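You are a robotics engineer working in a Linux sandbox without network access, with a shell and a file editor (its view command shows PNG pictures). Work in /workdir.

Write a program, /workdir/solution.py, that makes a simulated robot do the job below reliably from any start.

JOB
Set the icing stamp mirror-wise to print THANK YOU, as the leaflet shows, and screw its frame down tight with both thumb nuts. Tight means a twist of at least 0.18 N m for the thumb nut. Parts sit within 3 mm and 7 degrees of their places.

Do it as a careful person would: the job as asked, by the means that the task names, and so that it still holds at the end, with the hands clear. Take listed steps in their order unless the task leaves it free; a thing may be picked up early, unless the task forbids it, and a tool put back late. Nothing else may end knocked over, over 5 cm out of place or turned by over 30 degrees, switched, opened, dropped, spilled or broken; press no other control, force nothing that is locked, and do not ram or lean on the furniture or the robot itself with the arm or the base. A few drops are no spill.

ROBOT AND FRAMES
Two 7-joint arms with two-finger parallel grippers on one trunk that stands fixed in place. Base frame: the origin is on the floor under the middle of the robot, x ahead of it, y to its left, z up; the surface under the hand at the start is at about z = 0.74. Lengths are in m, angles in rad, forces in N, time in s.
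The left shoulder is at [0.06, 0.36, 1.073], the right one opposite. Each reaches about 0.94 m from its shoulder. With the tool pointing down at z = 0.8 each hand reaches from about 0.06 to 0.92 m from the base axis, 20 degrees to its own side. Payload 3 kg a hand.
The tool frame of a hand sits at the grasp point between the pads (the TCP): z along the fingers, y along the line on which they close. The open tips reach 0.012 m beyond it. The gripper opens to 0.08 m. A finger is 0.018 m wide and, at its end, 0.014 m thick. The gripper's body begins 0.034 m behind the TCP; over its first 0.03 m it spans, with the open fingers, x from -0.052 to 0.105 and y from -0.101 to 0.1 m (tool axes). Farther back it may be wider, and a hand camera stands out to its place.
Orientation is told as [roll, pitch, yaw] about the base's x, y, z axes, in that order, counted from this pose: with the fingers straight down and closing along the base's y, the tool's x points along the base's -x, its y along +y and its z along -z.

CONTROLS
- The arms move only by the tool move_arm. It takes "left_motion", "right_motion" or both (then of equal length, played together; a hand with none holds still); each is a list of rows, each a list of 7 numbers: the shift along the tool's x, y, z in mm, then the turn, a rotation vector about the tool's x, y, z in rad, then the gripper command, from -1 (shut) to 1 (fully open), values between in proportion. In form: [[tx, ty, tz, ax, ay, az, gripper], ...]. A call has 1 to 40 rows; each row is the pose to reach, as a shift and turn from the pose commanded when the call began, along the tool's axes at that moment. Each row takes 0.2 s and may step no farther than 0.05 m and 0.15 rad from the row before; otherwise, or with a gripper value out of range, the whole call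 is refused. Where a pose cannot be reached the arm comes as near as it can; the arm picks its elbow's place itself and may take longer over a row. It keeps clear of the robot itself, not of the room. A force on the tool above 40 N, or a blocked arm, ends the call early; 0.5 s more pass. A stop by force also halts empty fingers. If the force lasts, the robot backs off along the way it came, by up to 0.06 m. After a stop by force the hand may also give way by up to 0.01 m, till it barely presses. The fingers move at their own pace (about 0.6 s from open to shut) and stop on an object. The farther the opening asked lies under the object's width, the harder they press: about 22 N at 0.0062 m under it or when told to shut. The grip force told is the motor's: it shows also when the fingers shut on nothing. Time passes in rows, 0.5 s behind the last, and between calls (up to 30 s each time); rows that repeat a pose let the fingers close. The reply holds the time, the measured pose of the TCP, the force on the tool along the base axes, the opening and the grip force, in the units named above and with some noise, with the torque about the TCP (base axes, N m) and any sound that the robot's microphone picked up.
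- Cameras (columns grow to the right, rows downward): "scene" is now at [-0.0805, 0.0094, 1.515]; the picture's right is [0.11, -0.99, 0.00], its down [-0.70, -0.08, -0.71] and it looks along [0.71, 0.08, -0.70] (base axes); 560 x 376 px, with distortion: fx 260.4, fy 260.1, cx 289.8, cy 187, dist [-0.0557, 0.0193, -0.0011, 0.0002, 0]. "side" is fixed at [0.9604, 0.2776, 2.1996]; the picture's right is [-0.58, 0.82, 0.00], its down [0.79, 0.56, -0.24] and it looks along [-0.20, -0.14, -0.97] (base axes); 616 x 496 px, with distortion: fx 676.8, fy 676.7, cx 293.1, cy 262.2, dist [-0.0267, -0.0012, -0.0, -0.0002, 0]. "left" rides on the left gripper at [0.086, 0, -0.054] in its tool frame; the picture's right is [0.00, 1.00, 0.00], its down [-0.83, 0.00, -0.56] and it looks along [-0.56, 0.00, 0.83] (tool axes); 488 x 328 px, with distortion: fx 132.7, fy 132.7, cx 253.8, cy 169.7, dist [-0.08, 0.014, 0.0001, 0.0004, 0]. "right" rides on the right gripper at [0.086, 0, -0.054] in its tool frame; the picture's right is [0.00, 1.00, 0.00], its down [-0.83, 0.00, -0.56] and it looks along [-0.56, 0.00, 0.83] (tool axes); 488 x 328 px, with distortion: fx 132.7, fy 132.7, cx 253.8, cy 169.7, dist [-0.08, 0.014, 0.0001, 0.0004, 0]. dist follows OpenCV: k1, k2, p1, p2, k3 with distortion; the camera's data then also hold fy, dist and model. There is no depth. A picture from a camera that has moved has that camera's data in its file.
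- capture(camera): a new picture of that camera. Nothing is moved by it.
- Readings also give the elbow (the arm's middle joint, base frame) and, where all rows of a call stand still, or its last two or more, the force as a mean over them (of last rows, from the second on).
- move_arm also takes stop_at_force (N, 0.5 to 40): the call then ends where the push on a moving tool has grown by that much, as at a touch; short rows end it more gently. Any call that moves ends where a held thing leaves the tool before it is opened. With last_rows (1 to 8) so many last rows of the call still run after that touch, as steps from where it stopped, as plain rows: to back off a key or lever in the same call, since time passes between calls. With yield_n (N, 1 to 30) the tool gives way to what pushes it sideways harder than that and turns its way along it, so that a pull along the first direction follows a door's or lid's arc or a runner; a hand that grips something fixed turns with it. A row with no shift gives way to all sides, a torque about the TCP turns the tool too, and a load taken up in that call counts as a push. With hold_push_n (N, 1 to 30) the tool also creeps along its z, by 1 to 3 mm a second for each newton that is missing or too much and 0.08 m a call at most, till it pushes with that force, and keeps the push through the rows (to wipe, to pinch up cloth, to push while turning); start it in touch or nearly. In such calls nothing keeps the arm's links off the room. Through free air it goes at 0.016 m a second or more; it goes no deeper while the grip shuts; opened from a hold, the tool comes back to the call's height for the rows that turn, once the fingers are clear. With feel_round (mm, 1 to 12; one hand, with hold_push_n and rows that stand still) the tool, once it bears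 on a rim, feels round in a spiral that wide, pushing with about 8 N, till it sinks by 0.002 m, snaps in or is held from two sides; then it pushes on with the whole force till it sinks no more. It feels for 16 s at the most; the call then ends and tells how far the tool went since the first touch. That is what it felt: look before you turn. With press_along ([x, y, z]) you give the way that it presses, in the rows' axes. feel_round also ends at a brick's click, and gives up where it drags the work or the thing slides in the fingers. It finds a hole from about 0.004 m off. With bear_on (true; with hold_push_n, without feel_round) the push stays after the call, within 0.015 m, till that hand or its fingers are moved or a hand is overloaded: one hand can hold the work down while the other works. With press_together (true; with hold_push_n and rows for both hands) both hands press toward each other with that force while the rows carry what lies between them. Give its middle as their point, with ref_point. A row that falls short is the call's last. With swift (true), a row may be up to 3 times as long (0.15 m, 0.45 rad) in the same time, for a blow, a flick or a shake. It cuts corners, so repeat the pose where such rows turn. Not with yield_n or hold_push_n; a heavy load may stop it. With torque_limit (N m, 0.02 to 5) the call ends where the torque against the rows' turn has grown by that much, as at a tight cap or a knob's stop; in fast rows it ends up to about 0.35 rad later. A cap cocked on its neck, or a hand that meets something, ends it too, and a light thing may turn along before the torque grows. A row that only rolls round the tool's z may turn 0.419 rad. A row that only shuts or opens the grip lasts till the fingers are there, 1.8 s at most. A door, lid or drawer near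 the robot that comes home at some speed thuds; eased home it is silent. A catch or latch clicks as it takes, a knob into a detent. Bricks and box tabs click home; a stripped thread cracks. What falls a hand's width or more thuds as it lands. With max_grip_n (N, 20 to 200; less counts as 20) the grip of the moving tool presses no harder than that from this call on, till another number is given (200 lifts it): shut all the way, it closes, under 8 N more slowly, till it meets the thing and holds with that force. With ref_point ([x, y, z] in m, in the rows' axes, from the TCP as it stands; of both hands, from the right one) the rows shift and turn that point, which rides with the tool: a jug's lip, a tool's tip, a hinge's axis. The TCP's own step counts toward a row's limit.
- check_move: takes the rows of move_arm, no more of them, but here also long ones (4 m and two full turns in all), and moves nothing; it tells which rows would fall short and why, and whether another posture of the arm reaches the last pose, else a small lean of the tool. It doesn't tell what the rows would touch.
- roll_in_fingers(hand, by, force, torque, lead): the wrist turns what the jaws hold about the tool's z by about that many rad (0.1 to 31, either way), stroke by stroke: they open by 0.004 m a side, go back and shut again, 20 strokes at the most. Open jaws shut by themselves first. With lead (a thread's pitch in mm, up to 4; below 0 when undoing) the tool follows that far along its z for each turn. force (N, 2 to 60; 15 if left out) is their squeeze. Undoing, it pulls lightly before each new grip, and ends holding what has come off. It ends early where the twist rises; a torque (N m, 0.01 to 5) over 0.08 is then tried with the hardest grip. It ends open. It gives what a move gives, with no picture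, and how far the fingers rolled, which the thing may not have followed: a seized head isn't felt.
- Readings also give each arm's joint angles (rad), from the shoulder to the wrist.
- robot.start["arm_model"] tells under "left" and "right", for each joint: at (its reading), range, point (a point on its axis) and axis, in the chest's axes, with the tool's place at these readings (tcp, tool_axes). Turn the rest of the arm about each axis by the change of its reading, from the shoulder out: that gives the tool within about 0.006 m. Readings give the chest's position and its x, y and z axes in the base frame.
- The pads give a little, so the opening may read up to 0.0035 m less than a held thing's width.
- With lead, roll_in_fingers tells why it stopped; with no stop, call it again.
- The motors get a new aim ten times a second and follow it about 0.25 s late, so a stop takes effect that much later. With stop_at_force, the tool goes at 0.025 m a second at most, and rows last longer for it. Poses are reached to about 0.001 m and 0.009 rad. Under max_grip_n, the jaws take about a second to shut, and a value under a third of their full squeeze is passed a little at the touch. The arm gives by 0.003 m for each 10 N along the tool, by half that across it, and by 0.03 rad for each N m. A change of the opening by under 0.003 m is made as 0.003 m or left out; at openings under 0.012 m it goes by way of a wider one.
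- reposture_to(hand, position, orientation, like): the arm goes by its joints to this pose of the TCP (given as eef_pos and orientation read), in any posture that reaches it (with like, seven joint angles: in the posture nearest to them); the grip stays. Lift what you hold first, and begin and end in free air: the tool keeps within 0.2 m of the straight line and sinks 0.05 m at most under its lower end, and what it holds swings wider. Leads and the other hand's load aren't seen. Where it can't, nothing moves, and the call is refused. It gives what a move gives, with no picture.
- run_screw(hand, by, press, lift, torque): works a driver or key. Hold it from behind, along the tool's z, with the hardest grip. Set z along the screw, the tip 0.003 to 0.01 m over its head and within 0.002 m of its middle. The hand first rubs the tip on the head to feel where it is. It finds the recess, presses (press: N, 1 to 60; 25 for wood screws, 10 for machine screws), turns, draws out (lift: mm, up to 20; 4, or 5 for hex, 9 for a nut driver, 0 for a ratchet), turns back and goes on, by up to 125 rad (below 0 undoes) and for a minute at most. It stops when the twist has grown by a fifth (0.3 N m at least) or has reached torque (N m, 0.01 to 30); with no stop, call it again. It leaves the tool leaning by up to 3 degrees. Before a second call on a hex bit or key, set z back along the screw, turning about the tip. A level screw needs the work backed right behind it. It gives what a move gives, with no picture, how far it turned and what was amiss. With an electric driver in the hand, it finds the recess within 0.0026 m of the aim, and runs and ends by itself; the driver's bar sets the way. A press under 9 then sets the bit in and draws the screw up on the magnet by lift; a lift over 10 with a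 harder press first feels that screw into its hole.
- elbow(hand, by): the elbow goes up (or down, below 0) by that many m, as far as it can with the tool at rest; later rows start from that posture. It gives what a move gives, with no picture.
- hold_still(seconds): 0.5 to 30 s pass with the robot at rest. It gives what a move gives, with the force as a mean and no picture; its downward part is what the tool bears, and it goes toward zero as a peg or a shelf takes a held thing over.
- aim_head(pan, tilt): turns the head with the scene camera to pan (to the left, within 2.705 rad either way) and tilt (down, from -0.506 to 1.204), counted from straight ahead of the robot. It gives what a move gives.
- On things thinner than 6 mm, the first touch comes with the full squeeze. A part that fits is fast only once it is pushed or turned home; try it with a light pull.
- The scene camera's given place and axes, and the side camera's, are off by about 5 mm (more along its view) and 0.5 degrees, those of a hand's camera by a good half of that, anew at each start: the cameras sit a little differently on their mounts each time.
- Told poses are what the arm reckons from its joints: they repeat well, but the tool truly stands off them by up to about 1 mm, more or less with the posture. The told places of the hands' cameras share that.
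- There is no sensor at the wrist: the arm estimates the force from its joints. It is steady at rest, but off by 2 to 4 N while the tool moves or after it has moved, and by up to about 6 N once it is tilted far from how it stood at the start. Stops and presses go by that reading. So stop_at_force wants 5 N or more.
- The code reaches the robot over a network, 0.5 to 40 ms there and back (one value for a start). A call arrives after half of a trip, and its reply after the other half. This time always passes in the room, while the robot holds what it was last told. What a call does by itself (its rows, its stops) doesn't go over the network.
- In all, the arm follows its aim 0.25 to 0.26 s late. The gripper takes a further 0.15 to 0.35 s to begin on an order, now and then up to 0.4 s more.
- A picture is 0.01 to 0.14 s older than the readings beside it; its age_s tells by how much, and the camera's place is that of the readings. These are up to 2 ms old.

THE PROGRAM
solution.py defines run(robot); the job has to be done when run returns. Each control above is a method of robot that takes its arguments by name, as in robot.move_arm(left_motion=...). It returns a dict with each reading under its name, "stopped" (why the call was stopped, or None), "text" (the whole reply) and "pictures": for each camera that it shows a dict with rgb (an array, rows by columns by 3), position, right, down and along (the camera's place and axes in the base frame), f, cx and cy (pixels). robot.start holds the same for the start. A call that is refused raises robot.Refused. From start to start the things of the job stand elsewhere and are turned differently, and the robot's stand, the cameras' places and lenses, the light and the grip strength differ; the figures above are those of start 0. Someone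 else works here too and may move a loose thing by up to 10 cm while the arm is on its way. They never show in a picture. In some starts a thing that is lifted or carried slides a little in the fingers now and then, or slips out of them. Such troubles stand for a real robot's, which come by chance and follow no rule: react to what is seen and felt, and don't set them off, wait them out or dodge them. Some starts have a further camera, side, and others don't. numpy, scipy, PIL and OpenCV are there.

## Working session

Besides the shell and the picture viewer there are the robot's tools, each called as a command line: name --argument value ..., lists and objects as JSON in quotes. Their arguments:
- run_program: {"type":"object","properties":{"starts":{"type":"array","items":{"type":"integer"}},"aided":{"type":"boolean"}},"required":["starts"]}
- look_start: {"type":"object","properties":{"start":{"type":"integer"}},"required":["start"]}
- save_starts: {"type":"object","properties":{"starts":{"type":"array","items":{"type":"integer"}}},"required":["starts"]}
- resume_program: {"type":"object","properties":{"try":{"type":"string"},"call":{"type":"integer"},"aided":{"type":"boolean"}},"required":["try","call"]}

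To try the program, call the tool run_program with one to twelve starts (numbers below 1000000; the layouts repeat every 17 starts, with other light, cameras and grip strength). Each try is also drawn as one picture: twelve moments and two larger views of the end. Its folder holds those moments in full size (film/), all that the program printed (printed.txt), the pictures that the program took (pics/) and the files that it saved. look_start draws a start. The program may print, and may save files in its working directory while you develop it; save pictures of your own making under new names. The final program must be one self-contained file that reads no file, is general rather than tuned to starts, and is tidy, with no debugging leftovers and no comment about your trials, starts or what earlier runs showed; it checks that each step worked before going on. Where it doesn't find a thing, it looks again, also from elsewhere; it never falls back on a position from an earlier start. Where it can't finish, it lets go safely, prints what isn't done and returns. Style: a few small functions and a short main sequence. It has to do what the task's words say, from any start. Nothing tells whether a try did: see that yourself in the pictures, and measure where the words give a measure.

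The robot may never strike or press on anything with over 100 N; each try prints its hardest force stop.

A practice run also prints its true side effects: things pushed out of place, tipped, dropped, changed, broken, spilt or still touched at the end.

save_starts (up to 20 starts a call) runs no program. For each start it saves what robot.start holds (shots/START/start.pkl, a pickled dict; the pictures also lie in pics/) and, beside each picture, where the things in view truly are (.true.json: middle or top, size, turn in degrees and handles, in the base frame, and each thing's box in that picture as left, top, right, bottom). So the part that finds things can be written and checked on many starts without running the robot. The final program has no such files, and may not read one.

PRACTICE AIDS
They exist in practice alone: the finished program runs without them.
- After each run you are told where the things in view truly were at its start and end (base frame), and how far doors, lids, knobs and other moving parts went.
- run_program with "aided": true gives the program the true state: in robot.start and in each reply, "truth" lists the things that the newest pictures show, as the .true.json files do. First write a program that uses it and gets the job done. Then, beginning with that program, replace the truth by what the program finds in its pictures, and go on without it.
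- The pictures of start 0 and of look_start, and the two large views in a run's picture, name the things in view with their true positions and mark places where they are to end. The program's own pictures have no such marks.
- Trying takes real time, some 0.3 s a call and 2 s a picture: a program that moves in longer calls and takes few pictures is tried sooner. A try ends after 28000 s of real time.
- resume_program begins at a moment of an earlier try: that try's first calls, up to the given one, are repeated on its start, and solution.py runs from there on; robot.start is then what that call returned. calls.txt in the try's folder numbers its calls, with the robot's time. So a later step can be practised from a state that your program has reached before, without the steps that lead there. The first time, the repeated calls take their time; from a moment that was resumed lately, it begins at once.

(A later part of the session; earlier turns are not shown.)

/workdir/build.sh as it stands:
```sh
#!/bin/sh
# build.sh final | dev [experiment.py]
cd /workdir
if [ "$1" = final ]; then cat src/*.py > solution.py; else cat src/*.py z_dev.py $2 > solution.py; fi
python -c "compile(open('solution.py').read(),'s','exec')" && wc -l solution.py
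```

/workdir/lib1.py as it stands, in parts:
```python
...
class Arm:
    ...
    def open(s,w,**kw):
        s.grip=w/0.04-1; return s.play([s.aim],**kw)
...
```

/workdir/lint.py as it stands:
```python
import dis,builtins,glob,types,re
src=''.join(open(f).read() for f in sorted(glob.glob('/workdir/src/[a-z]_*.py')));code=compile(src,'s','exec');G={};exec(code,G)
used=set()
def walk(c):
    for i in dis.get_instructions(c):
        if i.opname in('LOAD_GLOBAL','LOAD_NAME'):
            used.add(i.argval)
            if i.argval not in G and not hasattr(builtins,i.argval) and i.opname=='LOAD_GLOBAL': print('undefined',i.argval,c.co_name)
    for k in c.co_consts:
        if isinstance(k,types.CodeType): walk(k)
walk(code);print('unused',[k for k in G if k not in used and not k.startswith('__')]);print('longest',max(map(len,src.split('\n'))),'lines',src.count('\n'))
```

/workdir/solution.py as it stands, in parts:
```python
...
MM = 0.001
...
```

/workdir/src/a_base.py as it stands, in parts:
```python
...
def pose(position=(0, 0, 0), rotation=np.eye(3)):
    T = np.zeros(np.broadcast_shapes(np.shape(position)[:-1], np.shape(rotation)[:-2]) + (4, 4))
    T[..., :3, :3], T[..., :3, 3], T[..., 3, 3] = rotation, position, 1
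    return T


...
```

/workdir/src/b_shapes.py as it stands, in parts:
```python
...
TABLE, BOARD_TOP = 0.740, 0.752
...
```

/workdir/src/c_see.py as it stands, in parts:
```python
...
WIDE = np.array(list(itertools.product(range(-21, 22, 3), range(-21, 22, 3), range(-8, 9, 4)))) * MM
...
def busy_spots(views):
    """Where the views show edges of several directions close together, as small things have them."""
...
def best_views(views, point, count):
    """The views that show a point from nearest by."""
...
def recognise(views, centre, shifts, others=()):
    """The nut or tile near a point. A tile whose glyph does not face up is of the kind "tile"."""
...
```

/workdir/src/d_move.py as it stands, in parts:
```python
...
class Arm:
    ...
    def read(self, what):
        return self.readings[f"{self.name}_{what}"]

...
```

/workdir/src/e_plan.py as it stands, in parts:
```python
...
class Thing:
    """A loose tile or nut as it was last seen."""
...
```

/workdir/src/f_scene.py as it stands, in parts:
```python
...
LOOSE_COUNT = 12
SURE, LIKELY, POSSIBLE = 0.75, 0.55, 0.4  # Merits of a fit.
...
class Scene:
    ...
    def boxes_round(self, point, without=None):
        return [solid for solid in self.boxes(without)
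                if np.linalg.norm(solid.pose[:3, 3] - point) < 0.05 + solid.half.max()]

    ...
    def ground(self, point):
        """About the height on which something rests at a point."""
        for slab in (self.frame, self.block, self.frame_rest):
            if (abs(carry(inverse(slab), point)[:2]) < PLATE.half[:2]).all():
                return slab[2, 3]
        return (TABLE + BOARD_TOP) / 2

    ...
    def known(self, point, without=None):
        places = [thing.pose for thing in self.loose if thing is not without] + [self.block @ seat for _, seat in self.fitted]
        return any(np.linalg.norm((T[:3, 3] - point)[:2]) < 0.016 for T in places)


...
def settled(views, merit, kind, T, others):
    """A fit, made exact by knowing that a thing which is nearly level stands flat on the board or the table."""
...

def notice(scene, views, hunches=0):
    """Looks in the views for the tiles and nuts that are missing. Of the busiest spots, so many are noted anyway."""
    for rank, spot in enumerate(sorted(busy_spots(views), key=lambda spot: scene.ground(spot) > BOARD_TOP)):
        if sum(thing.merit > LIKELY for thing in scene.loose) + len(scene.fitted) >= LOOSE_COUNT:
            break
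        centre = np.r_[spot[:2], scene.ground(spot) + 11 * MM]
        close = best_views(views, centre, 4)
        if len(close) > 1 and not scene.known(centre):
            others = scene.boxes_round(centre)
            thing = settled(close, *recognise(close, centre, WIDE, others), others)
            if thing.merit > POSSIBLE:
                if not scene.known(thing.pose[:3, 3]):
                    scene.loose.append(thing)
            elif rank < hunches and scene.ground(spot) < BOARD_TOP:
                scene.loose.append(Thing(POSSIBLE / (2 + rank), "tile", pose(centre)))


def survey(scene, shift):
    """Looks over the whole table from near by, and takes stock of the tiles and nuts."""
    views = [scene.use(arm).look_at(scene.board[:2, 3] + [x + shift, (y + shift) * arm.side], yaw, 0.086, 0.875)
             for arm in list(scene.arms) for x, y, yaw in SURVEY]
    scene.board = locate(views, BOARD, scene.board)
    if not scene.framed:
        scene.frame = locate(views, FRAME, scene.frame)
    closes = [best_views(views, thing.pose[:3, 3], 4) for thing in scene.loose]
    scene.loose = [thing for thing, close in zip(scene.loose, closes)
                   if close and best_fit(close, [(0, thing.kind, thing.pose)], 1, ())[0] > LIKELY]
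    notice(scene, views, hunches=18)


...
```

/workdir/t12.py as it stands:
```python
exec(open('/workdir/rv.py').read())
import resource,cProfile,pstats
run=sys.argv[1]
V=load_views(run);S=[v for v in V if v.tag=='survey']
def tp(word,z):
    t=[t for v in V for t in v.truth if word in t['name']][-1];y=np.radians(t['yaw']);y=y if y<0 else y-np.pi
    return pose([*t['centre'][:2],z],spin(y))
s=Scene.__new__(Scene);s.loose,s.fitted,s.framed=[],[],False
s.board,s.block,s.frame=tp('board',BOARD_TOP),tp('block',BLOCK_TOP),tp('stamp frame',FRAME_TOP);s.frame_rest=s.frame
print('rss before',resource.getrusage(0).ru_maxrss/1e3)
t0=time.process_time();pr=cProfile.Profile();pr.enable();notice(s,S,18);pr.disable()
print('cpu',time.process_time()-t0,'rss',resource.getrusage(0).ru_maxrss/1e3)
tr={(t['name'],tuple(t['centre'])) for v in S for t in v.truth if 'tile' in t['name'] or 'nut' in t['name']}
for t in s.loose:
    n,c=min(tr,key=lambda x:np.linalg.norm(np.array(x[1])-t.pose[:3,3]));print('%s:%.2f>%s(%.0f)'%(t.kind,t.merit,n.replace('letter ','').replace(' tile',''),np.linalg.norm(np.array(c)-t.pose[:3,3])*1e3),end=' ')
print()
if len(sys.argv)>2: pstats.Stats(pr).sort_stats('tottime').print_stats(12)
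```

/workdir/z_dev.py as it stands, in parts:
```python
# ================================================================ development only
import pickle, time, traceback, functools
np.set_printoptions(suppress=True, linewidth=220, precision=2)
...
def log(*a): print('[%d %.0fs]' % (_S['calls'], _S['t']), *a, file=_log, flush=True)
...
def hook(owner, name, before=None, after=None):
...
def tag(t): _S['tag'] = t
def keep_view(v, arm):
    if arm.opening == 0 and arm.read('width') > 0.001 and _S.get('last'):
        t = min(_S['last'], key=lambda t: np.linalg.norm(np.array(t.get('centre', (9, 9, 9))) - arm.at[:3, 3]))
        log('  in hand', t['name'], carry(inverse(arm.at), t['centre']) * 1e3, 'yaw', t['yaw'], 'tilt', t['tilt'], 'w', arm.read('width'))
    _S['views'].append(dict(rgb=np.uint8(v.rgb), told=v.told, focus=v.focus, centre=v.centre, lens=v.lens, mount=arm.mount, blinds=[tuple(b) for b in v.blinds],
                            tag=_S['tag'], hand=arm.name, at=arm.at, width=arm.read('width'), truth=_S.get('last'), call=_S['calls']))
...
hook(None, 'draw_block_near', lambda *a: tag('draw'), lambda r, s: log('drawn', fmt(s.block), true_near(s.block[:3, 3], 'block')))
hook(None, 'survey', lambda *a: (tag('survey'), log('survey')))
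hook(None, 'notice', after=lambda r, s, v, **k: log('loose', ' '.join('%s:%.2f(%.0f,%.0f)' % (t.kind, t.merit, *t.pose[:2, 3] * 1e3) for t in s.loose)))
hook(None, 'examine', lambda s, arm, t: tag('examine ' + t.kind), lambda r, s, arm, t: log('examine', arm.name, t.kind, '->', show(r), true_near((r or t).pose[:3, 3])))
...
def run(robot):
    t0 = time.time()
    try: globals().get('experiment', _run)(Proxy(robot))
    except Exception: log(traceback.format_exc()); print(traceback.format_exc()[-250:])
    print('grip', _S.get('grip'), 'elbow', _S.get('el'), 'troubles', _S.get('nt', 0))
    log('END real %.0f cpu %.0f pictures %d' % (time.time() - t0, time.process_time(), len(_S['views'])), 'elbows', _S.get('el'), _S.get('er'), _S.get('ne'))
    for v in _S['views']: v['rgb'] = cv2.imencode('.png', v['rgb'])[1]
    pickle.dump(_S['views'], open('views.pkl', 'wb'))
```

View /workdir/v/a.png

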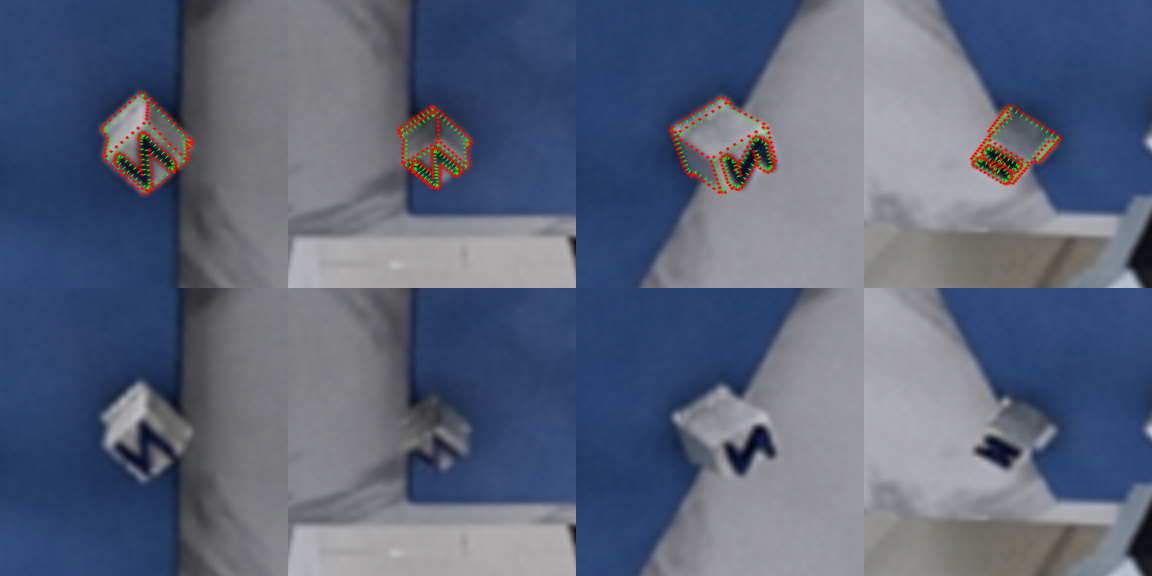

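```bash
cd /workdir && python - <<'E'
def sub(path,a,b):
    s=open(path).read();assert s.count(a)==1,(path,a,s.count(a));open(path,'w').write(s.replace(a,b))
def between(path,a,b,new):
    s=open(path).read();i=s.index(a);j=s.index(b,i) if b else len(s);open(path,'w').write(s[:i]+new+s[j:])
F='src/f_scene.py'
between(F,'def notice(','def survey(','''def notice(scene, views):
    """Looks in the views for the tiles and nuts that are missing. Gives the spots where they still may be."""
    doubtful = []
    for spot in sorted(busy_spots(views), key=lambda spot: scene.ground(spot) > BOARD_TOP):
        centre = np.r_[spot[:2], scene.ground(spot) + 11 * MM]
        close = best_views(views, centre, 4)
        if len(close) > 1 and not scene.known(centre):
            others = scene.boxes_round(centre)
            thing = settled(close, *recognise(close, centre, WIDE, others), others)
            if thing.merit < POSSIBLE:
                doubtful.append(centre)
            elif not scene.known(thing.pose[:3, 3]):
                scene.loose.append(thing)
        if sum(thing.merit > POSSIBLE + 0.1 for thing in scene.loose) + len(scene.fitted) >= LOOSE_COUNT:
            return []
    return [centre for centre in doubtful if scene.ground(centre) < BOARD_TOP]


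''')
sub(F,'''    notice(scene, views, hunches=18)
''','''    for rank, centre in enumerate(notice(scene, views)[:8]):
        if not scene.known(centre):
            scene.loose.append(Thing(POSSIBLE / (2 + rank), "tile", pose(centre)))
''')
sub(F,'POSSIBLE + 0.1','LIKELY')
Z='z_dev.py'
sub(Z,"    _S['views'].append(dict(rgb=np.uint8(v.rgb),","    _S['views'].append(dict(rgb=cv2.imencode('.png', np.uint8(v.rgb))[1],")
sub(Z,"    for v in _S['views']: v['rgb'] = cv2.imencode('.png', v['rgb'])[1]\n","")
sub(Z,"hook(None, 'survey', lambda *a: (tag('survey'), log('survey')))","def loose(s): return ' '.join('%s:%.2f(%.0f,%.0f)' % (t.kind, t.merit, *t.pose[:2, 3] * 1e3) for t in s.loose)\nhook(None, 'survey', lambda *a: (tag('survey'), log('survey')), lambda r, s, *a: log('loose', loose(s)))")
sub(Z,"""hook(None, 'notice', after=lambda r, s, v, **k: log('loose', ' '.join('%s:%.2f(%.0f,%.0f)' % (t.kind, t.merit, *t.pose[:2, 3] * 1e3) for t in s.loose)))""","hook(None, 'notice', after=lambda r, s, v: len(v) < 9 and log('noticed', loose(s)))")
sub(Z,"import pickle, time,","import resource, pickle, time,")
sub(Z,"'elbows', _S.get('el')","'rss', resource.getrusage(0).ru_maxrss // 1000, 'elbows', _S.get('el')")
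sub('t12.py',"notice(s,S,18)","H=notice(s,S);s.loose+=[Thing(0,'?',pose(c)) for c in H[:8] if not s.known(c)]")
E
python lint.py; export OMP_NUM_THREADS=1 OPENBLAS_NUM_THREADS=1; (for r in 8 0 2; do python t12.py 026_start$r | tail -2; done > o1.txt &  for r in 10 12 16 1_; do python t12.py 026_start${r/_/\/..\/026_start1} | tail -2; done > o2.txt; wait); cat o1.txt o2.txt | cut -c1-420
```

```text
unused ['run']
longest 138 lines 1389
cpu 130.870163867 rss 541.684
A:1.06>a(2) O:0.66>o(2) H:1.08>h(2) N:0.64>n(2) nut:0.88>thumb nut(1) nut:0.88>thumb nut(2) T:0.68>t(2) heart:1.10>heart(2) tile:0.65>k(2) heart:1.15>heart(2) Y:0.53>y(2) ?:0.00>u(10) ?:0.00>n(64) ?:0.00>heart(113) ?:0.00>u(124) ?:0.00>k(58) ?:0.00>heart(196) ?:0.00>u(99) 
cpu 113.04262290199999 rss 498.216
tile:0.47>n(2) Y:0.66>y(2) A:0.87>a(2) K:0.56>k(2) O:0.52>o(2) nut:0.86>thumb nut(1) T:0.74>t(2) nut:0.86>thumb nut(2) U:0.74>u(2) heart:1.19>heart(2) heart:1.14>heart(2) tile:0.48>h(1) ?:0.00>o(97) ?:0.00>o(113) ?:0.00>t(84) ?:0.00>y(98) ?:0.00>heart(103) ?:0.00>heart(108) 
cpu 123.206942145 rss 490.448
K:0.96>k(2) O:0.77>o(2) nut:0.88>thumb nut(1) T:0.80>t(2) H:0.62>h(2) U:0.60>u(2) N:0.72>n(2) heart:1.06>heart(2) heart:1.02>heart(2) nut:0.89>thumb nut(1) Y:0.50>y(2) A:0.91>a(2) ?:0.00>thumb nut(83) ?:0.00>thumb nut(37) ?:0.00>heart(88) ?:0.00>heart(58) ?:0.00>k(119) ?:0.00>thumb nut(133) ?:0.00>thumb nut(101) ?:0.00>heart(157) 
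cpu 123.97606727499999 rss 523.028
nut:0.87>thumb nut(1) tile:0.52>k(2) H:0.88>h(2) N:0.79>n(2) Y:0.93>y(2) nut:0.85>thumb nut(1) heart:1.10>heart(2) tile:0.50>a(1) heart:1.09>heart(2) tile:0.53>t(5) ?:0.00>n(66) ?:0.00>o(15) ?:0.00>u(9) ?:0.00>o(67) ?:0.00>t(115) ?:0.00>a(133) ?:0.00>heart(129) ?:0.00>heart(171) 
cpu 132.486415013 rss 495.024
N:0.84>n(2) K:0.73>k(2) A:0.88>a(2) O:0.97>o(2) nut:0.82>thumb nut(1) T:0.87>t(2) nut:0.85>thumb nut(1) U:0.69>u(2) heart:1.17>heart(2) heart:0.96>heart(2) ?:0.00>y(12) ?:0.00>y(11) ?:0.00>h(198) ?:0.00>h(13) ?:0.00>a(72) ?:0.00>thumb nut(59) ?:0.00>heart(145) ?:0.00>n(114) 
cpu 144.666903298 rss 507.656
K:0.87>k(2) U:1.03>u(2) A:1.02>a(2) N:0.85>n(2) O:0.71>o(2) nut:0.86>thumb nut(2) nut:0.85>thumb nut(1) Y:0.59>y(2) heart:1.25>heart(2) T:0.93>t(2) tile:0.61>heart(2) ?:0.00>h(7) ?:0.00>o(82) ?:0.00>thumb nut(99) ?:0.00>h(29) ?:0.00>thumb nut(271) ?:0.00>thumb nut(257) ?:0.00>h(41) ?:0.00>thumb nut(88) 
cpu 27.232102416 rss 378.808
O:0.99>o(2) U:0.97>u(2) K:0.81>k(2) N:0.66>n(3) Y:0.90>y(3) nut:0.87>thumb nut(1) H:1.00>h(3) T:0.65>t(2) heart:1.18>heart(2) nut:0.81>thumb nut(1) tile:0.57>a(2) heart:0.78>heart(3) 
```

```bash
cd /workdir && ./build.sh dev
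```

```text
1498 solution.py
```

run_program --starts '[0,1,3,8,10,12]' --aided true

```text
start 0: the program ran to its end; ended at 1758 s after 940 calls; force stops 0; side effects: none; picture: runs/027_start0/film.png
truly, at the start (base frame, m): stamp block middle [0.751, 0.077, 0.771], turned 90.0 degrees; letter t tile middle [0.625, 0.406, 0.764], turned 47.0 degrees; letter h tile middle [0.524, 0.017, 0.75], turned 38.0 degrees; letter a tile middle [0.852, -0.027, 0.764], turned 162.0 degrees; letter n tile middle [0.852, 0.404, 0.764], turned -169.0 degrees; letter k tile middle [0.69, 0.387, 0.764], turned 93.0 degrees; heart tile middle [0.63, -0.111, 0.764], turned 24.0 degrees; letter y tile middle [0.856, -0.093, 0.764], turned -84.0 degrees; letter o tile middle [0.731, 0.274, 0.764], turned 31.0 degrees; letter u tile middle [0.751, -0.197, 0.758], turned -32.0 degrees; heart tile middle [0.784, 0.4, 0.764], turned -60.0 degrees; stamp frame middle [0.614, 0.107, 0.771], turned -87.0 degrees; thumb nut middle [0.579, 0.34, 0.757], turned 149.0 degrees; thumb nut middle [0.577, -0.07, 0.757], turned -97.0 degrees; frame rest middle [0.614, 0.107, 0.758], turned -87.0 degrees; blue prep board middle [0.709, 0.113, 0.746], turned -87.0 degrees
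truly, at the end (base frame, m): stamp block middle [0.755, 0.076, 0.771], turned 92.0 degrees; letter t tile middle [0.778, 0.031, 0.784], turned -88.0 degrees; letter h tile middle [0.778, 0.054, 0.784], turned -88.0 degrees; letter a tile middle [0.777, 0.077, 0.784], turned -88.0 degrees; letter n tile middle [0.776, 0.1, 0.784], turned 92.0 degrees; letter k tile middle [0.775, 0.122, 0.784], turned -88.0 degrees; heart tile middle [0.731, 0.121, 0.784], turned -88.0 degrees; letter y tile middle [0.734, 0.052, 0.784], turned -88.0 degrees; letter o tile middle [0.733, 0.075, 0.784], turned -88.0 degrees; letter u tile middle [0.732, 0.098, 0.784], turned -88.0 degrees; heart tile middle [0.734, 0.029, 0.784], turned -88.0 degrees; stamp frame middle [0.755, 0.076, 0.784], turned -88.0 degrees; thumb nut middle [0.58, 0.34, 0.757], turned 149.0 degrees; thumb nut middle [0.752, 0.17, 0.785], turned -136.0 degrees; door lever middle [0.389, 0.722, 1.021], turned to -0.0 degrees (shut 0.0, open 40.0)
truly, parts that move: door lever turns from 0 (shut) to 40 (open) degrees: -0 at the start, -0 to -0 on the way, -0 at the end
Stopped, because the right hand was stopped as it rose: None. Not done: screwing on the left nut, screwing on the right nut, tightening the left nut, tightening the right nut.
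grip 22.7 elbow 0.557 troubles 7

start 1: the program ran to its end; ended at 1683 s after 914 calls; force stops 0; side effects: none; picture: runs/027_start1/film.png
truly, at the start (base frame, m): stamp block middle [0.765, -0.055, 0.771], turned -90.0 degrees; letter t tile middle [0.548, 0.191, 0.764], turned -130.0 degrees; letter h tile middle [0.632, -0.27, 0.764], turned 163.0 degrees; letter a tile middle [0.892, -0.301, 0.751], turned -61.0 degrees; letter n tile middle [0.887, 0.124, 0.752], turned -19.0 degrees; letter k tile middle [0.719, 0.098, 0.764], turned 161.0 degrees; heart tile middle [0.527, -0.27, 0.752], turned 8.0 degrees; letter y tile middle [0.565, -0.191, 0.764], turned 3.0 degrees; letter o tile middle [0.635, 0.238, 0.764], turned 38.0 degrees; letter u tile middle [0.731, -0.332, 0.764], turned -162.0 degrees; heart tile middle [0.76, 0.242, 0.764], turned 60.0 degrees; stamp frame middle [0.61, -0.055, 0.771], turned -90.0 degrees; thumb nut middle [0.615, 0.179, 0.757], turned -169.0 degrees; thumb nut middle [0.8, -0.361, 0.754], turned -9.0 degrees; frame rest middle [0.61, -0.055, 0.758], turned -90.0 degrees; blue prep board middle [0.705, -0.055, 0.746], turned -90.0 degrees
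truly, at the end (base frame, m): stamp block middle [0.756, -0.058, 0.771], turned -93.0 degrees; letter t tile middle [0.776, -0.105, 0.784], turned -93.0 degrees; letter h tile middle [0.777, -0.082, 0.784], turned -93.0 degrees; letter a tile middle [0.778, -0.059, 0.784], turned -93.0 degrees; letter n tile middle [0.779, -0.036, 0.784], turned -93.0 degrees; letter k tile middle [0.78, -0.013, 0.784], turned -93.0 degrees; heart tile middle [0.732, -0.103, 0.784], turned -93.0 degrees; letter y tile middle [0.733, -0.08, 0.784], turned -93.0 degrees; letter o tile middle [0.734, -0.057, 0.784], turned -93.0 degrees; letter u tile middle [0.735, -0.034, 0.784], turned -93.0 degrees; heart tile middle [0.736, -0.011, 0.784], turned -93.0 degrees; stamp frame middle [0.756, -0.058, 0.784], turned -92.0 degrees; thumb nut middle [0.76, 0.036, 0.785], turned 153.0 degrees; thumb nut middle [0.752, -0.152, 0.785], turned -37.0 degrees; door lever middle [0.389, 0.572, 1.021], turned to -0.0 degrees (shut 0.0, open 40.0); door middle [0.1, 0.572, 0.999], turned to 0.0 degrees (shut 0.0, open 100.0)
truly, parts that move: door lever turns from 0 (shut) to 40 (open) degrees: -0 at the start, -0 to -0 on the way, -0 at the end; door turns from 0 (shut) to 100 (open) degrees: 0 at the start, 0 to 0 on the way, 0 at the end
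Done: the stamp is set and screwed down.
grip 37.0 elbow 0.4272 troubles 1

start 3: the program ran to its end; ended at 2122 s after 949 calls; force stops 0; side effects: none; picture: runs/027_start3/film.png
truly, at the start (base frame, m): stamp block middle [0.765, 0.045, 0.771], turned -90.0 degrees; letter t tile middle [0.901, 0.339, 0.75], turned -36.0 degrees; letter h tile middle [0.715, -0.127, 0.764], turned 67.0 degrees; letter a tile middle [0.541, -0.12, 0.764], turned 141.0 degrees; letter n tile middle [0.696, 0.193, 0.764], turned -142.0 degrees; letter k tile middle [0.685, 0.335, 0.764], turned -77.0 degrees; heart tile middle [0.861, -0.045, 0.764], turned 89.0 degrees; letter y tile middle [0.654, -0.194, 0.764], turned 26.0 degrees; letter o tile middle [0.763, 0.334, 0.764], turned 116.0 degrees; letter u tile middle [0.77, -0.269, 0.752], turned -89.0 degrees; heart tile middle [0.754, 0.199, 0.764], turned -9.0 degrees; stamp frame middle [0.61, 0.045, 0.771], turned -90.0 degrees; thumb nut middle [0.628, 0.286, 0.757], turned -73.0 degrees; thumb nut middle [0.575, -0.209, 0.757], turned 57.0 degrees; frame rest middle [0.61, 0.045, 0.758], turned -90.0 degrees; blue prep board middle [0.705, 0.045, 0.746], turned -90.0 degrees
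truly, at the end (base frame, m): stamp block middle [0.747, 0.047, 0.771], turned -91.0 degrees; letter t tile middle [0.768, 0.001, 0.784], turned -90.0 degrees; letter h tile middle [0.768, 0.024, 0.784], turned 89.0 degrees; letter a tile middle [0.769, 0.047, 0.784], turned -91.0 degrees; letter n tile middle [0.769, 0.07, 0.784], turned 89.0 degrees; letter k tile middle [0.769, 0.093, 0.784], turned -91.0 degrees; heart tile middle [0.724, 0.001, 0.784], turned -91.0 degrees; letter y tile middle [0.724, 0.024, 0.784], turned -91.0 degrees; letter o tile middle [0.725, 0.047, 0.784], turned 89.0 degrees; letter u tile middle [0.725, 0.07, 0.784], turned -91.0 degrees; heart tile middle [0.725, 0.093, 0.784], turned -91.0 degrees; stamp frame middle [0.747, 0.047, 0.784], turned -90.0 degrees; thumb nut middle [0.746, -0.047, 0.785], turned 148.0 degrees; thumb nut middle [0.749, 0.141, 0.785], turned 14.0 degrees; door lever middle [0.389, 0.672, 1.021], turned to -0.0 degrees (shut 0.0, open 40.0); door middle [0.1, 0.672, 0.999], turned to 0.0 degrees (shut 0.0, open 100.0)
truly, parts that move: door lever turns from 0 (shut) to 40 (open) degrees: -0 at the start, -0 to -0 on the way, -0 at the end; door turns from 0 (shut) to 100 (open) degrees: 0 at the start, 0 to 0 on the way, 0 at the end
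Done: the stamp is set and screwed down.
grip 29.0 elbow 0.4551 troubles 2

start 8: the program ran to its end; ended at 1764 s after 914 calls; force stops 0; side effects: none; picture: runs/027_start8/film.png
truly, at the start (base frame, m): stamp block middle [0.763, 0.055, 0.771], turned -91.0 degrees; letter t tile middle [0.614, 0.262, 0.764], turned 113.0 degrees; letter h tile middle [0.799, -0.092, 0.764], turned -75.0 degrees; letter a tile middle [0.848, -0.074, 0.764], turned 116.0 degrees; letter n tile middle [0.606, 0.346, 0.764], turned -47.0 degrees; letter k tile middle [0.897, 0.225, 0.75], turned 157.0 degrees; heart tile middle [0.676, -0.097, 0.764], turned 82.0 degrees; letter y tile middle [0.526, 0.05, 0.752], turned 179.0 degrees; letter o tile middle [0.597, 0.2, 0.764], turned 81.0 degrees; letter u tile middle [0.747, -0.293, 0.752], turned -82.0 degrees; heart tile middle [0.701, 0.211, 0.764], turned -108.0 degrees; stamp frame middle [0.608, 0.058, 0.771], turned -91.0 degrees; thumb nut middle [0.796, 0.32, 0.757], turned -97.0 degrees; thumb nut middle [0.862, 0.021, 0.757], turned 63.0 degrees; frame rest middle [0.608, 0.058, 0.758], turned -91.0 degrees; blue prep board middle [0.703, 0.056, 0.746], turned -91.0 degrees
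truly, at the end (base frame, m): stamp block middle [0.759, 0.054, 0.771], turned -93.0 degrees; letter t tile middle [0.778, 0.007, 0.784], turned -93.0 degrees; letter h tile middle [0.779, 0.03, 0.784], turned -94.0 degrees; letter a tile middle [0.781, 0.052, 0.784], turned -93.0 degrees; letter n tile middle [0.782, 0.075, 0.784], turned -93.0 degrees; letter k tile middle [0.784, 0.098, 0.784], turned -93.0 degrees; heart tile middle [0.734, 0.009, 0.784], turned -93.0 degrees; letter y tile middle [0.735, 0.032, 0.784], turned -93.0 degrees; letter o tile middle [0.737, 0.055, 0.784], turned 87.0 degrees; letter u tile middle [0.738, 0.078, 0.784], turned -93.0 degrees; heart tile middle [0.74, 0.101, 0.784], turned -93.0 degrees; stamp frame middle [0.759, 0.054, 0.784], turned -93.0 degrees; thumb nut middle [0.764, 0.148, 0.785], turned -142.0 degrees; thumb nut middle [0.753, -0.04, 0.785], turned 5.0 degrees; door lever middle [0.389, 0.672, 1.021], turned to -0.0 degrees (shut 0.0, open 40.0); door middle [0.1, 0.672, 0.999], turned to 0.0 degrees (shut 0.0, open 100.0)
truly, parts that move: door lever turns from 0 (shut) to 40 (open) degrees: -0 at the start, -0 to -0 on the way, -0 at the end; door turns from 0 (shut) to 100 (open) degrees: 0 at the start, 0 to 0 on the way, 0 at the end
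Done: the stamp is set and screwed down.
grip 29.7 elbow 0.433 troubles 1

start 10: the program ran to its end; ended at 2550 s after 1426 calls; force stops 0; side effects: none; picture: runs/027_start10/film.png
truly, at the start (base frame, m): stamp block middle [0.741, 0.042, 0.771], turned -98.0 degrees; letter t tile middle [0.706, 0.197, 0.764], turned -10.0 degrees; letter h tile middle [0.838, -0.006, 0.764], turned 70.0 degrees; letter a tile middle [0.891, -0.163, 0.75], turned 43.0 degrees; letter n tile middle [0.712, -0.121, 0.764], turned -106.0 degrees; letter k tile middle [0.82, 0.268, 0.764], turned -17.0 degrees; heart tile middle [0.651, -0.226, 0.764], turned 91.0 degrees; letter y tile middle [0.635, -0.144, 0.764], turned -83.0 degrees; letter o tile middle [0.549, 0.252, 0.764], turned -135.0 degrees; letter u tile middle [0.697, -0.335, 0.752], turned 68.0 degrees; heart tile middle [0.618, 0.266, 0.764], turned -5.0 degrees; stamp frame middle [0.608, 0.017, 0.771], turned -92.0 degrees; thumb nut middle [0.75, 0.307, 0.757], turned -178.0 degrees; thumb nut middle [0.829, -0.119, 0.757], turned -141.0 degrees; frame rest middle [0.608, 0.017, 0.758], turned -92.0 degrees; blue prep board middle [0.703, 0.014, 0.746], turned -92.0 degrees
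truly, at the end (base frame, m): stamp block middle [0.752, 0.034, 0.771], turned -102.0 degrees; letter t tile middle [0.764, -0.015, 0.784], turned -102.0 degrees; letter h tile middle [0.769, 0.007, 0.784], turned -102.0 degrees; letter a tile middle [0.774, 0.03, 0.784], turned -102.0 degrees; letter n tile middle [0.779, 0.052, 0.784], turned -102.0 degrees; letter k tile middle [0.784, 0.075, 0.784], turned -102.0 degrees; heart tile middle [0.721, -0.006, 0.784], turned -102.0 degrees; letter y tile middle [0.726, 0.016, 0.784], turned -102.0 degrees; letter o tile middle [0.731, 0.039, 0.784], turned 78.0 degrees; letter u tile middle [0.736, 0.061, 0.784], turned -102.0 degrees; heart tile middle [0.74, 0.084, 0.784], turned -102.0 degrees; stamp frame middle [0.753, 0.035, 0.784], turned -102.0 degrees; thumb nut middle [0.733, -0.057, 0.785], turned -54.0 degrees; thumb nut middle [0.772, 0.126, 0.785], turned -172.0 degrees; door lever middle [0.389, 0.622, 1.021], turned to -0.0 degrees (shut 0.0, open 40.0); door middle [0.1, 0.622, 0.999], turned to 0.0 degrees (shut 0.0, open 100.0)
truly, parts that move: door lever turns from 0 (shut) to 40 (open) degrees: -0 at the start, -0 to -0 on the way, -0 at the end; door turns from 0 (shut) to 100 (open) degrees: 0 at the start, 0 to 0 on the way, 0 at the end
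Done: the stamp is set and screwed down.
grip 40.8 elbow 0.4771 troubles 8

start 12: the program ran to its end; ended at 3128 s after 1406 calls; force stops 0; side effects: none; picture: runs/027_start12/film.png
truly, at the start (base frame, m): stamp block middle [0.774, 0.044, 0.771], turned 79.0 degrees; letter t tile middle [0.694, 0.238, 0.764], turned 17.0 degrees; letter h tile middle [0.838, -0.317, 0.751], turned -6.0 degrees; letter a tile middle [0.731, -0.111, 0.764], turned -30.0 degrees; letter n tile middle [0.86, 0.285, 0.764], turned 36.0 degrees; letter k tile middle [0.571, 0.19, 0.764], turned -128.0 degrees; heart tile middle [0.716, -0.168, 0.764], turned -112.0 degrees; letter y tile middle [0.574, -0.271, 0.764], turned 40.0 degrees; letter o tile middle [0.676, 0.194, 0.764], turned 69.0 degrees; letter u tile middle [0.765, -0.255, 0.764], turned -106.0 degrees; heart tile middle [0.801, 0.288, 0.764], turned -36.0 degrees; stamp frame middle [0.615, 0.007, 0.771], turned -90.0 degrees; thumb nut middle [0.569, 0.254, 0.757], turned -163.0 degrees; thumb nut middle [0.613, -0.19, 0.757], turned -146.0 degrees; frame rest middle [0.615, 0.007, 0.758], turned -90.0 degrees; blue prep board middle [0.71, 0.008, 0.746], turned -90.0 degrees
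truly, at the end (base frame, m): stamp block middle [0.764, 0.037, 0.771], turned 71.0 degrees; letter t tile middle [0.77, -0.014, 0.784], turned -109.0 degrees; letter h tile middle [0.778, 0.008, 0.784], turned -110.0 degrees; letter a tile middle [0.785, 0.03, 0.784], turned -110.0 degrees; letter n tile middle [0.793, 0.051, 0.784], turned -109.0 degrees; letter k tile middle [0.8, 0.073, 0.784], turned -109.0 degrees; heart tile middle [0.728, 0.001, 0.784], turned -110.0 degrees; letter y tile middle [0.736, 0.022, 0.784], turned -109.0 degrees; letter o tile middle [0.744, 0.044, 0.784], turned -110.0 degrees; letter u tile middle [0.751, 0.066, 0.784], turned -110.0 degrees; heart tile middle [0.759, 0.088, 0.784], turned -109.0 degrees; stamp frame middle [0.764, 0.037, 0.784], turned -109.0 degrees; thumb nut middle [0.733, -0.051, 0.785], turned 14.0 degrees; thumb nut middle [0.796, 0.126, 0.785], turned 141.0 degrees; door lever middle [0.389, 0.622, 1.021], turned to -0.0 degrees (shut 0.0, open 40.0); door middle [0.1, 0.622, 0.999], turned to 0.0 degrees (shut 0.0, open 100.0)
truly, parts that move: door lever turns from 0 (shut) to 40 (open) degrees: -0 at the start, -0 to -0 on the way, -0 at the end; door turns from 0 (shut) to 100 (open) degrees: 0 at the start, 0 to 0 on the way, 0 at the end
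Stopped, because the left hand was stopped as it rose: None. Not done: tightening the right nut.
grip 40.0 elbow 0.4301 troubles 10
```

```bash
cd /workdir
for d in runs/027*; do echo $d; grep -h "END\|TROUBLE\|HOOK\|check False" $d/log.txt | cut -c1-170; done
```

```text
runs/027_start0
[620 1050s] TROUBLE in rise the right hand was stopped as it rose: None
[654 1126s] TROUBLE in rise the right hand was stopped as it rose: None
[694 1216s] TROUBLE in rise the right hand was stopped as it rose: None
[780 1348s] TROUBLE in rise the right hand was stopped as it rose: None
[814 1409s] TROUBLE in rise the right hand was stopped as it rose: None
[850 1551s] TROUBLE in rise the right hand was stopped as it rose: None
[934 1747s] TROUBLE in rise the right hand was stopped as it rose: None
[940 1758s] END real 2675 cpu 150 pictures 184 rss 497 elbows 0.557 -0.448 143
runs/027_start1
[142 234s] TROUBLE in travel the right hand did not get to its place: stopped in row 8 (right hand): the held thing left the tool; the commanded pose is now the measured 
[914 1683s] END real 2433 cpu 73 pictures 170 rss 456 elbows 0.4272 -0.487 122
runs/027_start10
[216 341s] TROUBLE in fit the N did not go into its place
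[278 417s] TROUBLE in fit the N did not go into its place
[328 490s]  check False (-22.6 22.0 5.4 yaw 1.0 tilt 0.0) TRUE letter n tile d=[ 0.2 -0.2  2. ] yaw -99.0 tilt 0
[525 794s] TROUBLE in fit the H did not go into its place
[733 1089s]  check False (0.3 -22.4 5.4 yaw 3.3 tilt 0.0) TRUE letter o tile d=[0.3 0.  2. ] yaw 82.0 tilt 0
[912 1335s]  check False (-96.1 -0.6 14.8 yaw 91.4 tilt 0.0) TRUE thumb nut d=[ 0.3 -1.  -0.4] yaw -109.0 tilt 0
[1069 1870s] TROUBLE in rise the left hand was stopped as it rose: None
[1103 1933s] TROUBLE in rise the left hand was stopped as it rose: None
[1137 1999s] TROUBLE in rise the left hand was stopped as it rose: None
[1271 2280s] TROUBLE in rise the right hand was stopped as it rose: None
[1361 2419s] TROUBLE in rise the left hand was stopped as it rose: None
[1426 2550s] END real 3596 cpu 200 pictures 248 rss 519 elbows 0.4771 -0.477 196
runs/027_start12
[631 922s]  check False (-94.3 -2.1 14.8 yaw 92.3 tilt 0.0) TRUE thumb nut d=[ 2.1 -0.5 -0.4] yaw -158.0 tilt 0
[770 1473s] TROUBLE in rise the left hand was stopped as it rose: None
[803 1553s] TROUBLE in rise the left hand was stopped as it rose: None
[836 1632s] TROUBLE in rise the left hand was stopped as it rose: None
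[1039 2193s] TROUBLE in rise the left hand was stopped as it rose: None
[1088 2314s] TROUBLE in rise the left hand was stopped as it rose: None
[1114 2425s] TROUBLE in rise the left hand was stopped as it rose: None
[1210 2637s] TROUBLE in rise the left hand was stopped as it rose: None
[1245 2762s] TROUBLE in rise the left hand was stopped as it rose: None
[1296 2907s] TROUBLE in rise the left hand was stopped as it rose: None
[1399 3115s] TROUBLE in rise the left hand was stopped as it rose: None
[1406 3128s] END real 5347 cpu 225 pictures 265 rss 539 elbows 0.4301 -0.4661 184
runs/027_start3
[663 1130s] TROUBLE in rise the right hand was stopped as it rose: None
[698 1414s] TROUBLE in rise the right hand was stopped as it rose: None
[949 2122s] END real 3448 cpu 62 pictures 167 rss 448 elbows 0.4551 -0.4873 139
runs/027_start8
[771 1460s] TROUBLE in rise the left hand was stopped as it rose: None
[914 1764s] END real 2864 cpu 171 pictures 165 rss 519 elbows 0.433 -0.441 130
```

```bash
cd /workdir && awk '/STATE screw_on/{f=1} f' runs/027_start0/log.txt | grep -v "locate\|   true" | cut -c1-260 | head -50
```

```text
[566 825s] STATE screw_onleft
[569 829s]  gap left None thumb nut [0.579, 0.34, 0.757] yaw 149.0 tilt 0; thumb nut [0.577, -0.07, 0.757] yaw -97.0 tilt 0;
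[569 829s] STATE bring nut
[578 842s] examine left nut -> nut 0.92 (576.9 -70.0 757.5 yaw 1.5 tilt 0.0) TRUE thumb nut d=[ 0.1  0.  -0.5] yaw -97.0 tilt 0
[578 842s]  take left (576.9 -70.0 766.5 yaw 1.5 lean 0) open 46 cost 3.5
[588 858s]   in hand thumb nut [-0.38  0.01  8.5 ] yaw -97.0 tilt 0 w 0.0258
[588 858s]  held [-0.31  0.    9.  ] width 0.0258 22.1
[592 863s]   in hand thumb nut [-0.02 -0.05  9.6 ] yaw -98.0 tilt 0 w 0.0258
[593 865s]   go True (750.0 169.8 808.4 yaw 0.3 lean 0) err [ 0.67 -0.15 -0.2 ] F [1.1, 0.8, 0.3]
[598 869s]   go True (750.0 169.8 799.9 yaw 0.3 lean 0) err [ 0.07 -0.05 -0.3 ] F [1.4, 0.6, -1.2]
[601 871s]    looks nut 1.00
[601 871s]  check True (-94.9 -0.4 14.8 yaw 92.0 tilt 0.0) TRUE thumb nut d=[ 0.5 -0.7 -0.4] yaw -99.0 tilt 0
[617 962s]     roll_in_fingers ['fingers rolled: 19.74', 'strokes: 7']
[617 962s]  roll False (750.1 169.9 796.9 yaw 130.0 lean 0) 0.0408 [0.2, 0.03, 0.04]
[618 1026s]     roll_in_fingers ['fingers rolled: 15.708', 'strokes: 6']
[618 1026s]  roll False (748.3 170.7 794.4 yaw 128.2 lean 0) 0.0408 [0.07, 0.01, 0.01]
[619 1050s]     roll_in_fingers ['fingers rolled: 2.356', 'strokes: 3', 'stopped: the twist at the wrist rose to the torque asked for']
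[619 1050s]  roll True (748.3 170.3 794.8 yaw -145.3 lean -0) 0.0408 [0.08, -0.04, 0.11]
[620 1050s] TROUBLE in rise the right hand was stopped as it rose: None
[620 1050s] let_go left False
[621 1051s] let_go right False
[631 1070s] overview (708.6 114.5 752.0 yaw -86.6 tilt 0.0) (749.7 77.0 776.6 yaw -89.4 tilt 0.0) (749.7 77.0 779.5 yaw -89.4 tilt 0.0)
[631 1070s] STATE screw_onleft
[636 1079s]  gap left -1.7641904916055884 thumb nut [0.579, 0.34, 0.757] yaw 149.0 tilt 0; thumb nut [0.749, 0.171, 0.785] yaw -131.0 tilt 0;
[643 1091s]   go True (716.5 -17.3 795.1 yaw 90.9 lean 0) err [ 0.77  0.6  -0.1 ] F [0.1, 1.5, 0.0]
[649 1099s]   go True (749.8 170.9 800.4 yaw 0.7 lean 0) err [ 0.34  0.03 -0.4 ] F [0.6, -0.7, 0.3]
[653 1124s]     roll_in_fingers ['fingers rolled: 3.473', 'strokes: 3', 'stopped: it turns too hard, or the strokes slip, at about 0.24 N m']
[653 1124s]  roll True (753.5 179.4 801.9 yaw -158.7 lean 0) 0.0588 [0.04, -0.08, 0.05]
[654 1126s] TROUBLE in rise the right hand was stopped as it rose: None
[654 1126s] let_go left False
[655 1126s] let_go right False
[666 1146s] overview (706.3 113.2 752.0 yaw -86.3 tilt 0.0) (741.0 76.9 776.6 yaw -84.1 tilt 0.0) (741.0 76.9 779.5 yaw -84.1 tilt 0.0)
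[666 1146s] STATE screw_onleft
[673 1156s]  gap left -1.5853338010579643 thumb nut [0.58, 0.34, 0.757] yaw 149.0 tilt 0; thumb nut [0.733, 0.17, 0.785] yaw -127.0 tilt 0;
[682 1169s]   go True (718.0 -20.6 795.1 yaw 96.4 lean 0) err [ 0.26 -0.27  0.5 ] F [0.9, 0.1, -2.0]
[688 1177s]   go True (733.9 169.5 800.4 yaw 6.0 lean 0) err [-0.36  0.56  0.1 ] F [-0.6, 0.8, 1.3]
[693 1215s]     roll_in_fingers ['fingers rolled: 3.299', 'strokes: 5', 'stopped: the twist at the wrist rose to the torque asked for']
[693 1215s]  roll True (734.1 171.4 800.9 yaw -85.3 lean -1) 0.0394 [-0.04, -0.16, 0.01]
[694 1216s] TROUBLE in rise the right hand was stopped as it rose: None
[694 1216s] let_go left False
[695 1216s] let_go right False
[707 1234s] overview (707.9 113.2 752.0 yaw -86.5 tilt 0.0) (742.3 77.5 776.6 yaw -84.1 tilt 0.0) (742.3 77.5 779.5 yaw -84.1 tilt 0.0)
[707 1234s] survey
[756 1294s] loose nut:0.87(579,340)
[756 1294s] STATE screw_onleft
[761 1304s]  gap left -1.895231868361602 thumb nut [0.58, 0.34, 0.757] yaw 149.0 tilt 0; thumb nut [0.734, 0.17, 0.785] yaw -128.0 tilt 0;
[768 1316s]   go True (718.7 -18.9 795.1 yaw 95.6 lean 0) err [ 1.22 -0.66  0.3 ] F [0.6, 1.1, -1.8]
[774 1324s]   go True (734.4 171.0 800.4 yaw 6.0 lean 0) err [-0.47  0.32 -0.3 ] F [0.3, 0.0, 2.1]
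[779 1348s]     roll_in_fingers ['fingers rolled: 0.07', 'strokes: 3', 'stopped: the twist at the wrist rose to the torque asked for']
[779 1348s]  roll True (734.1 171.0 800.3 yaw 32.1 lean -0) 0.0394 [0.17, -0.04, 0.01]
```

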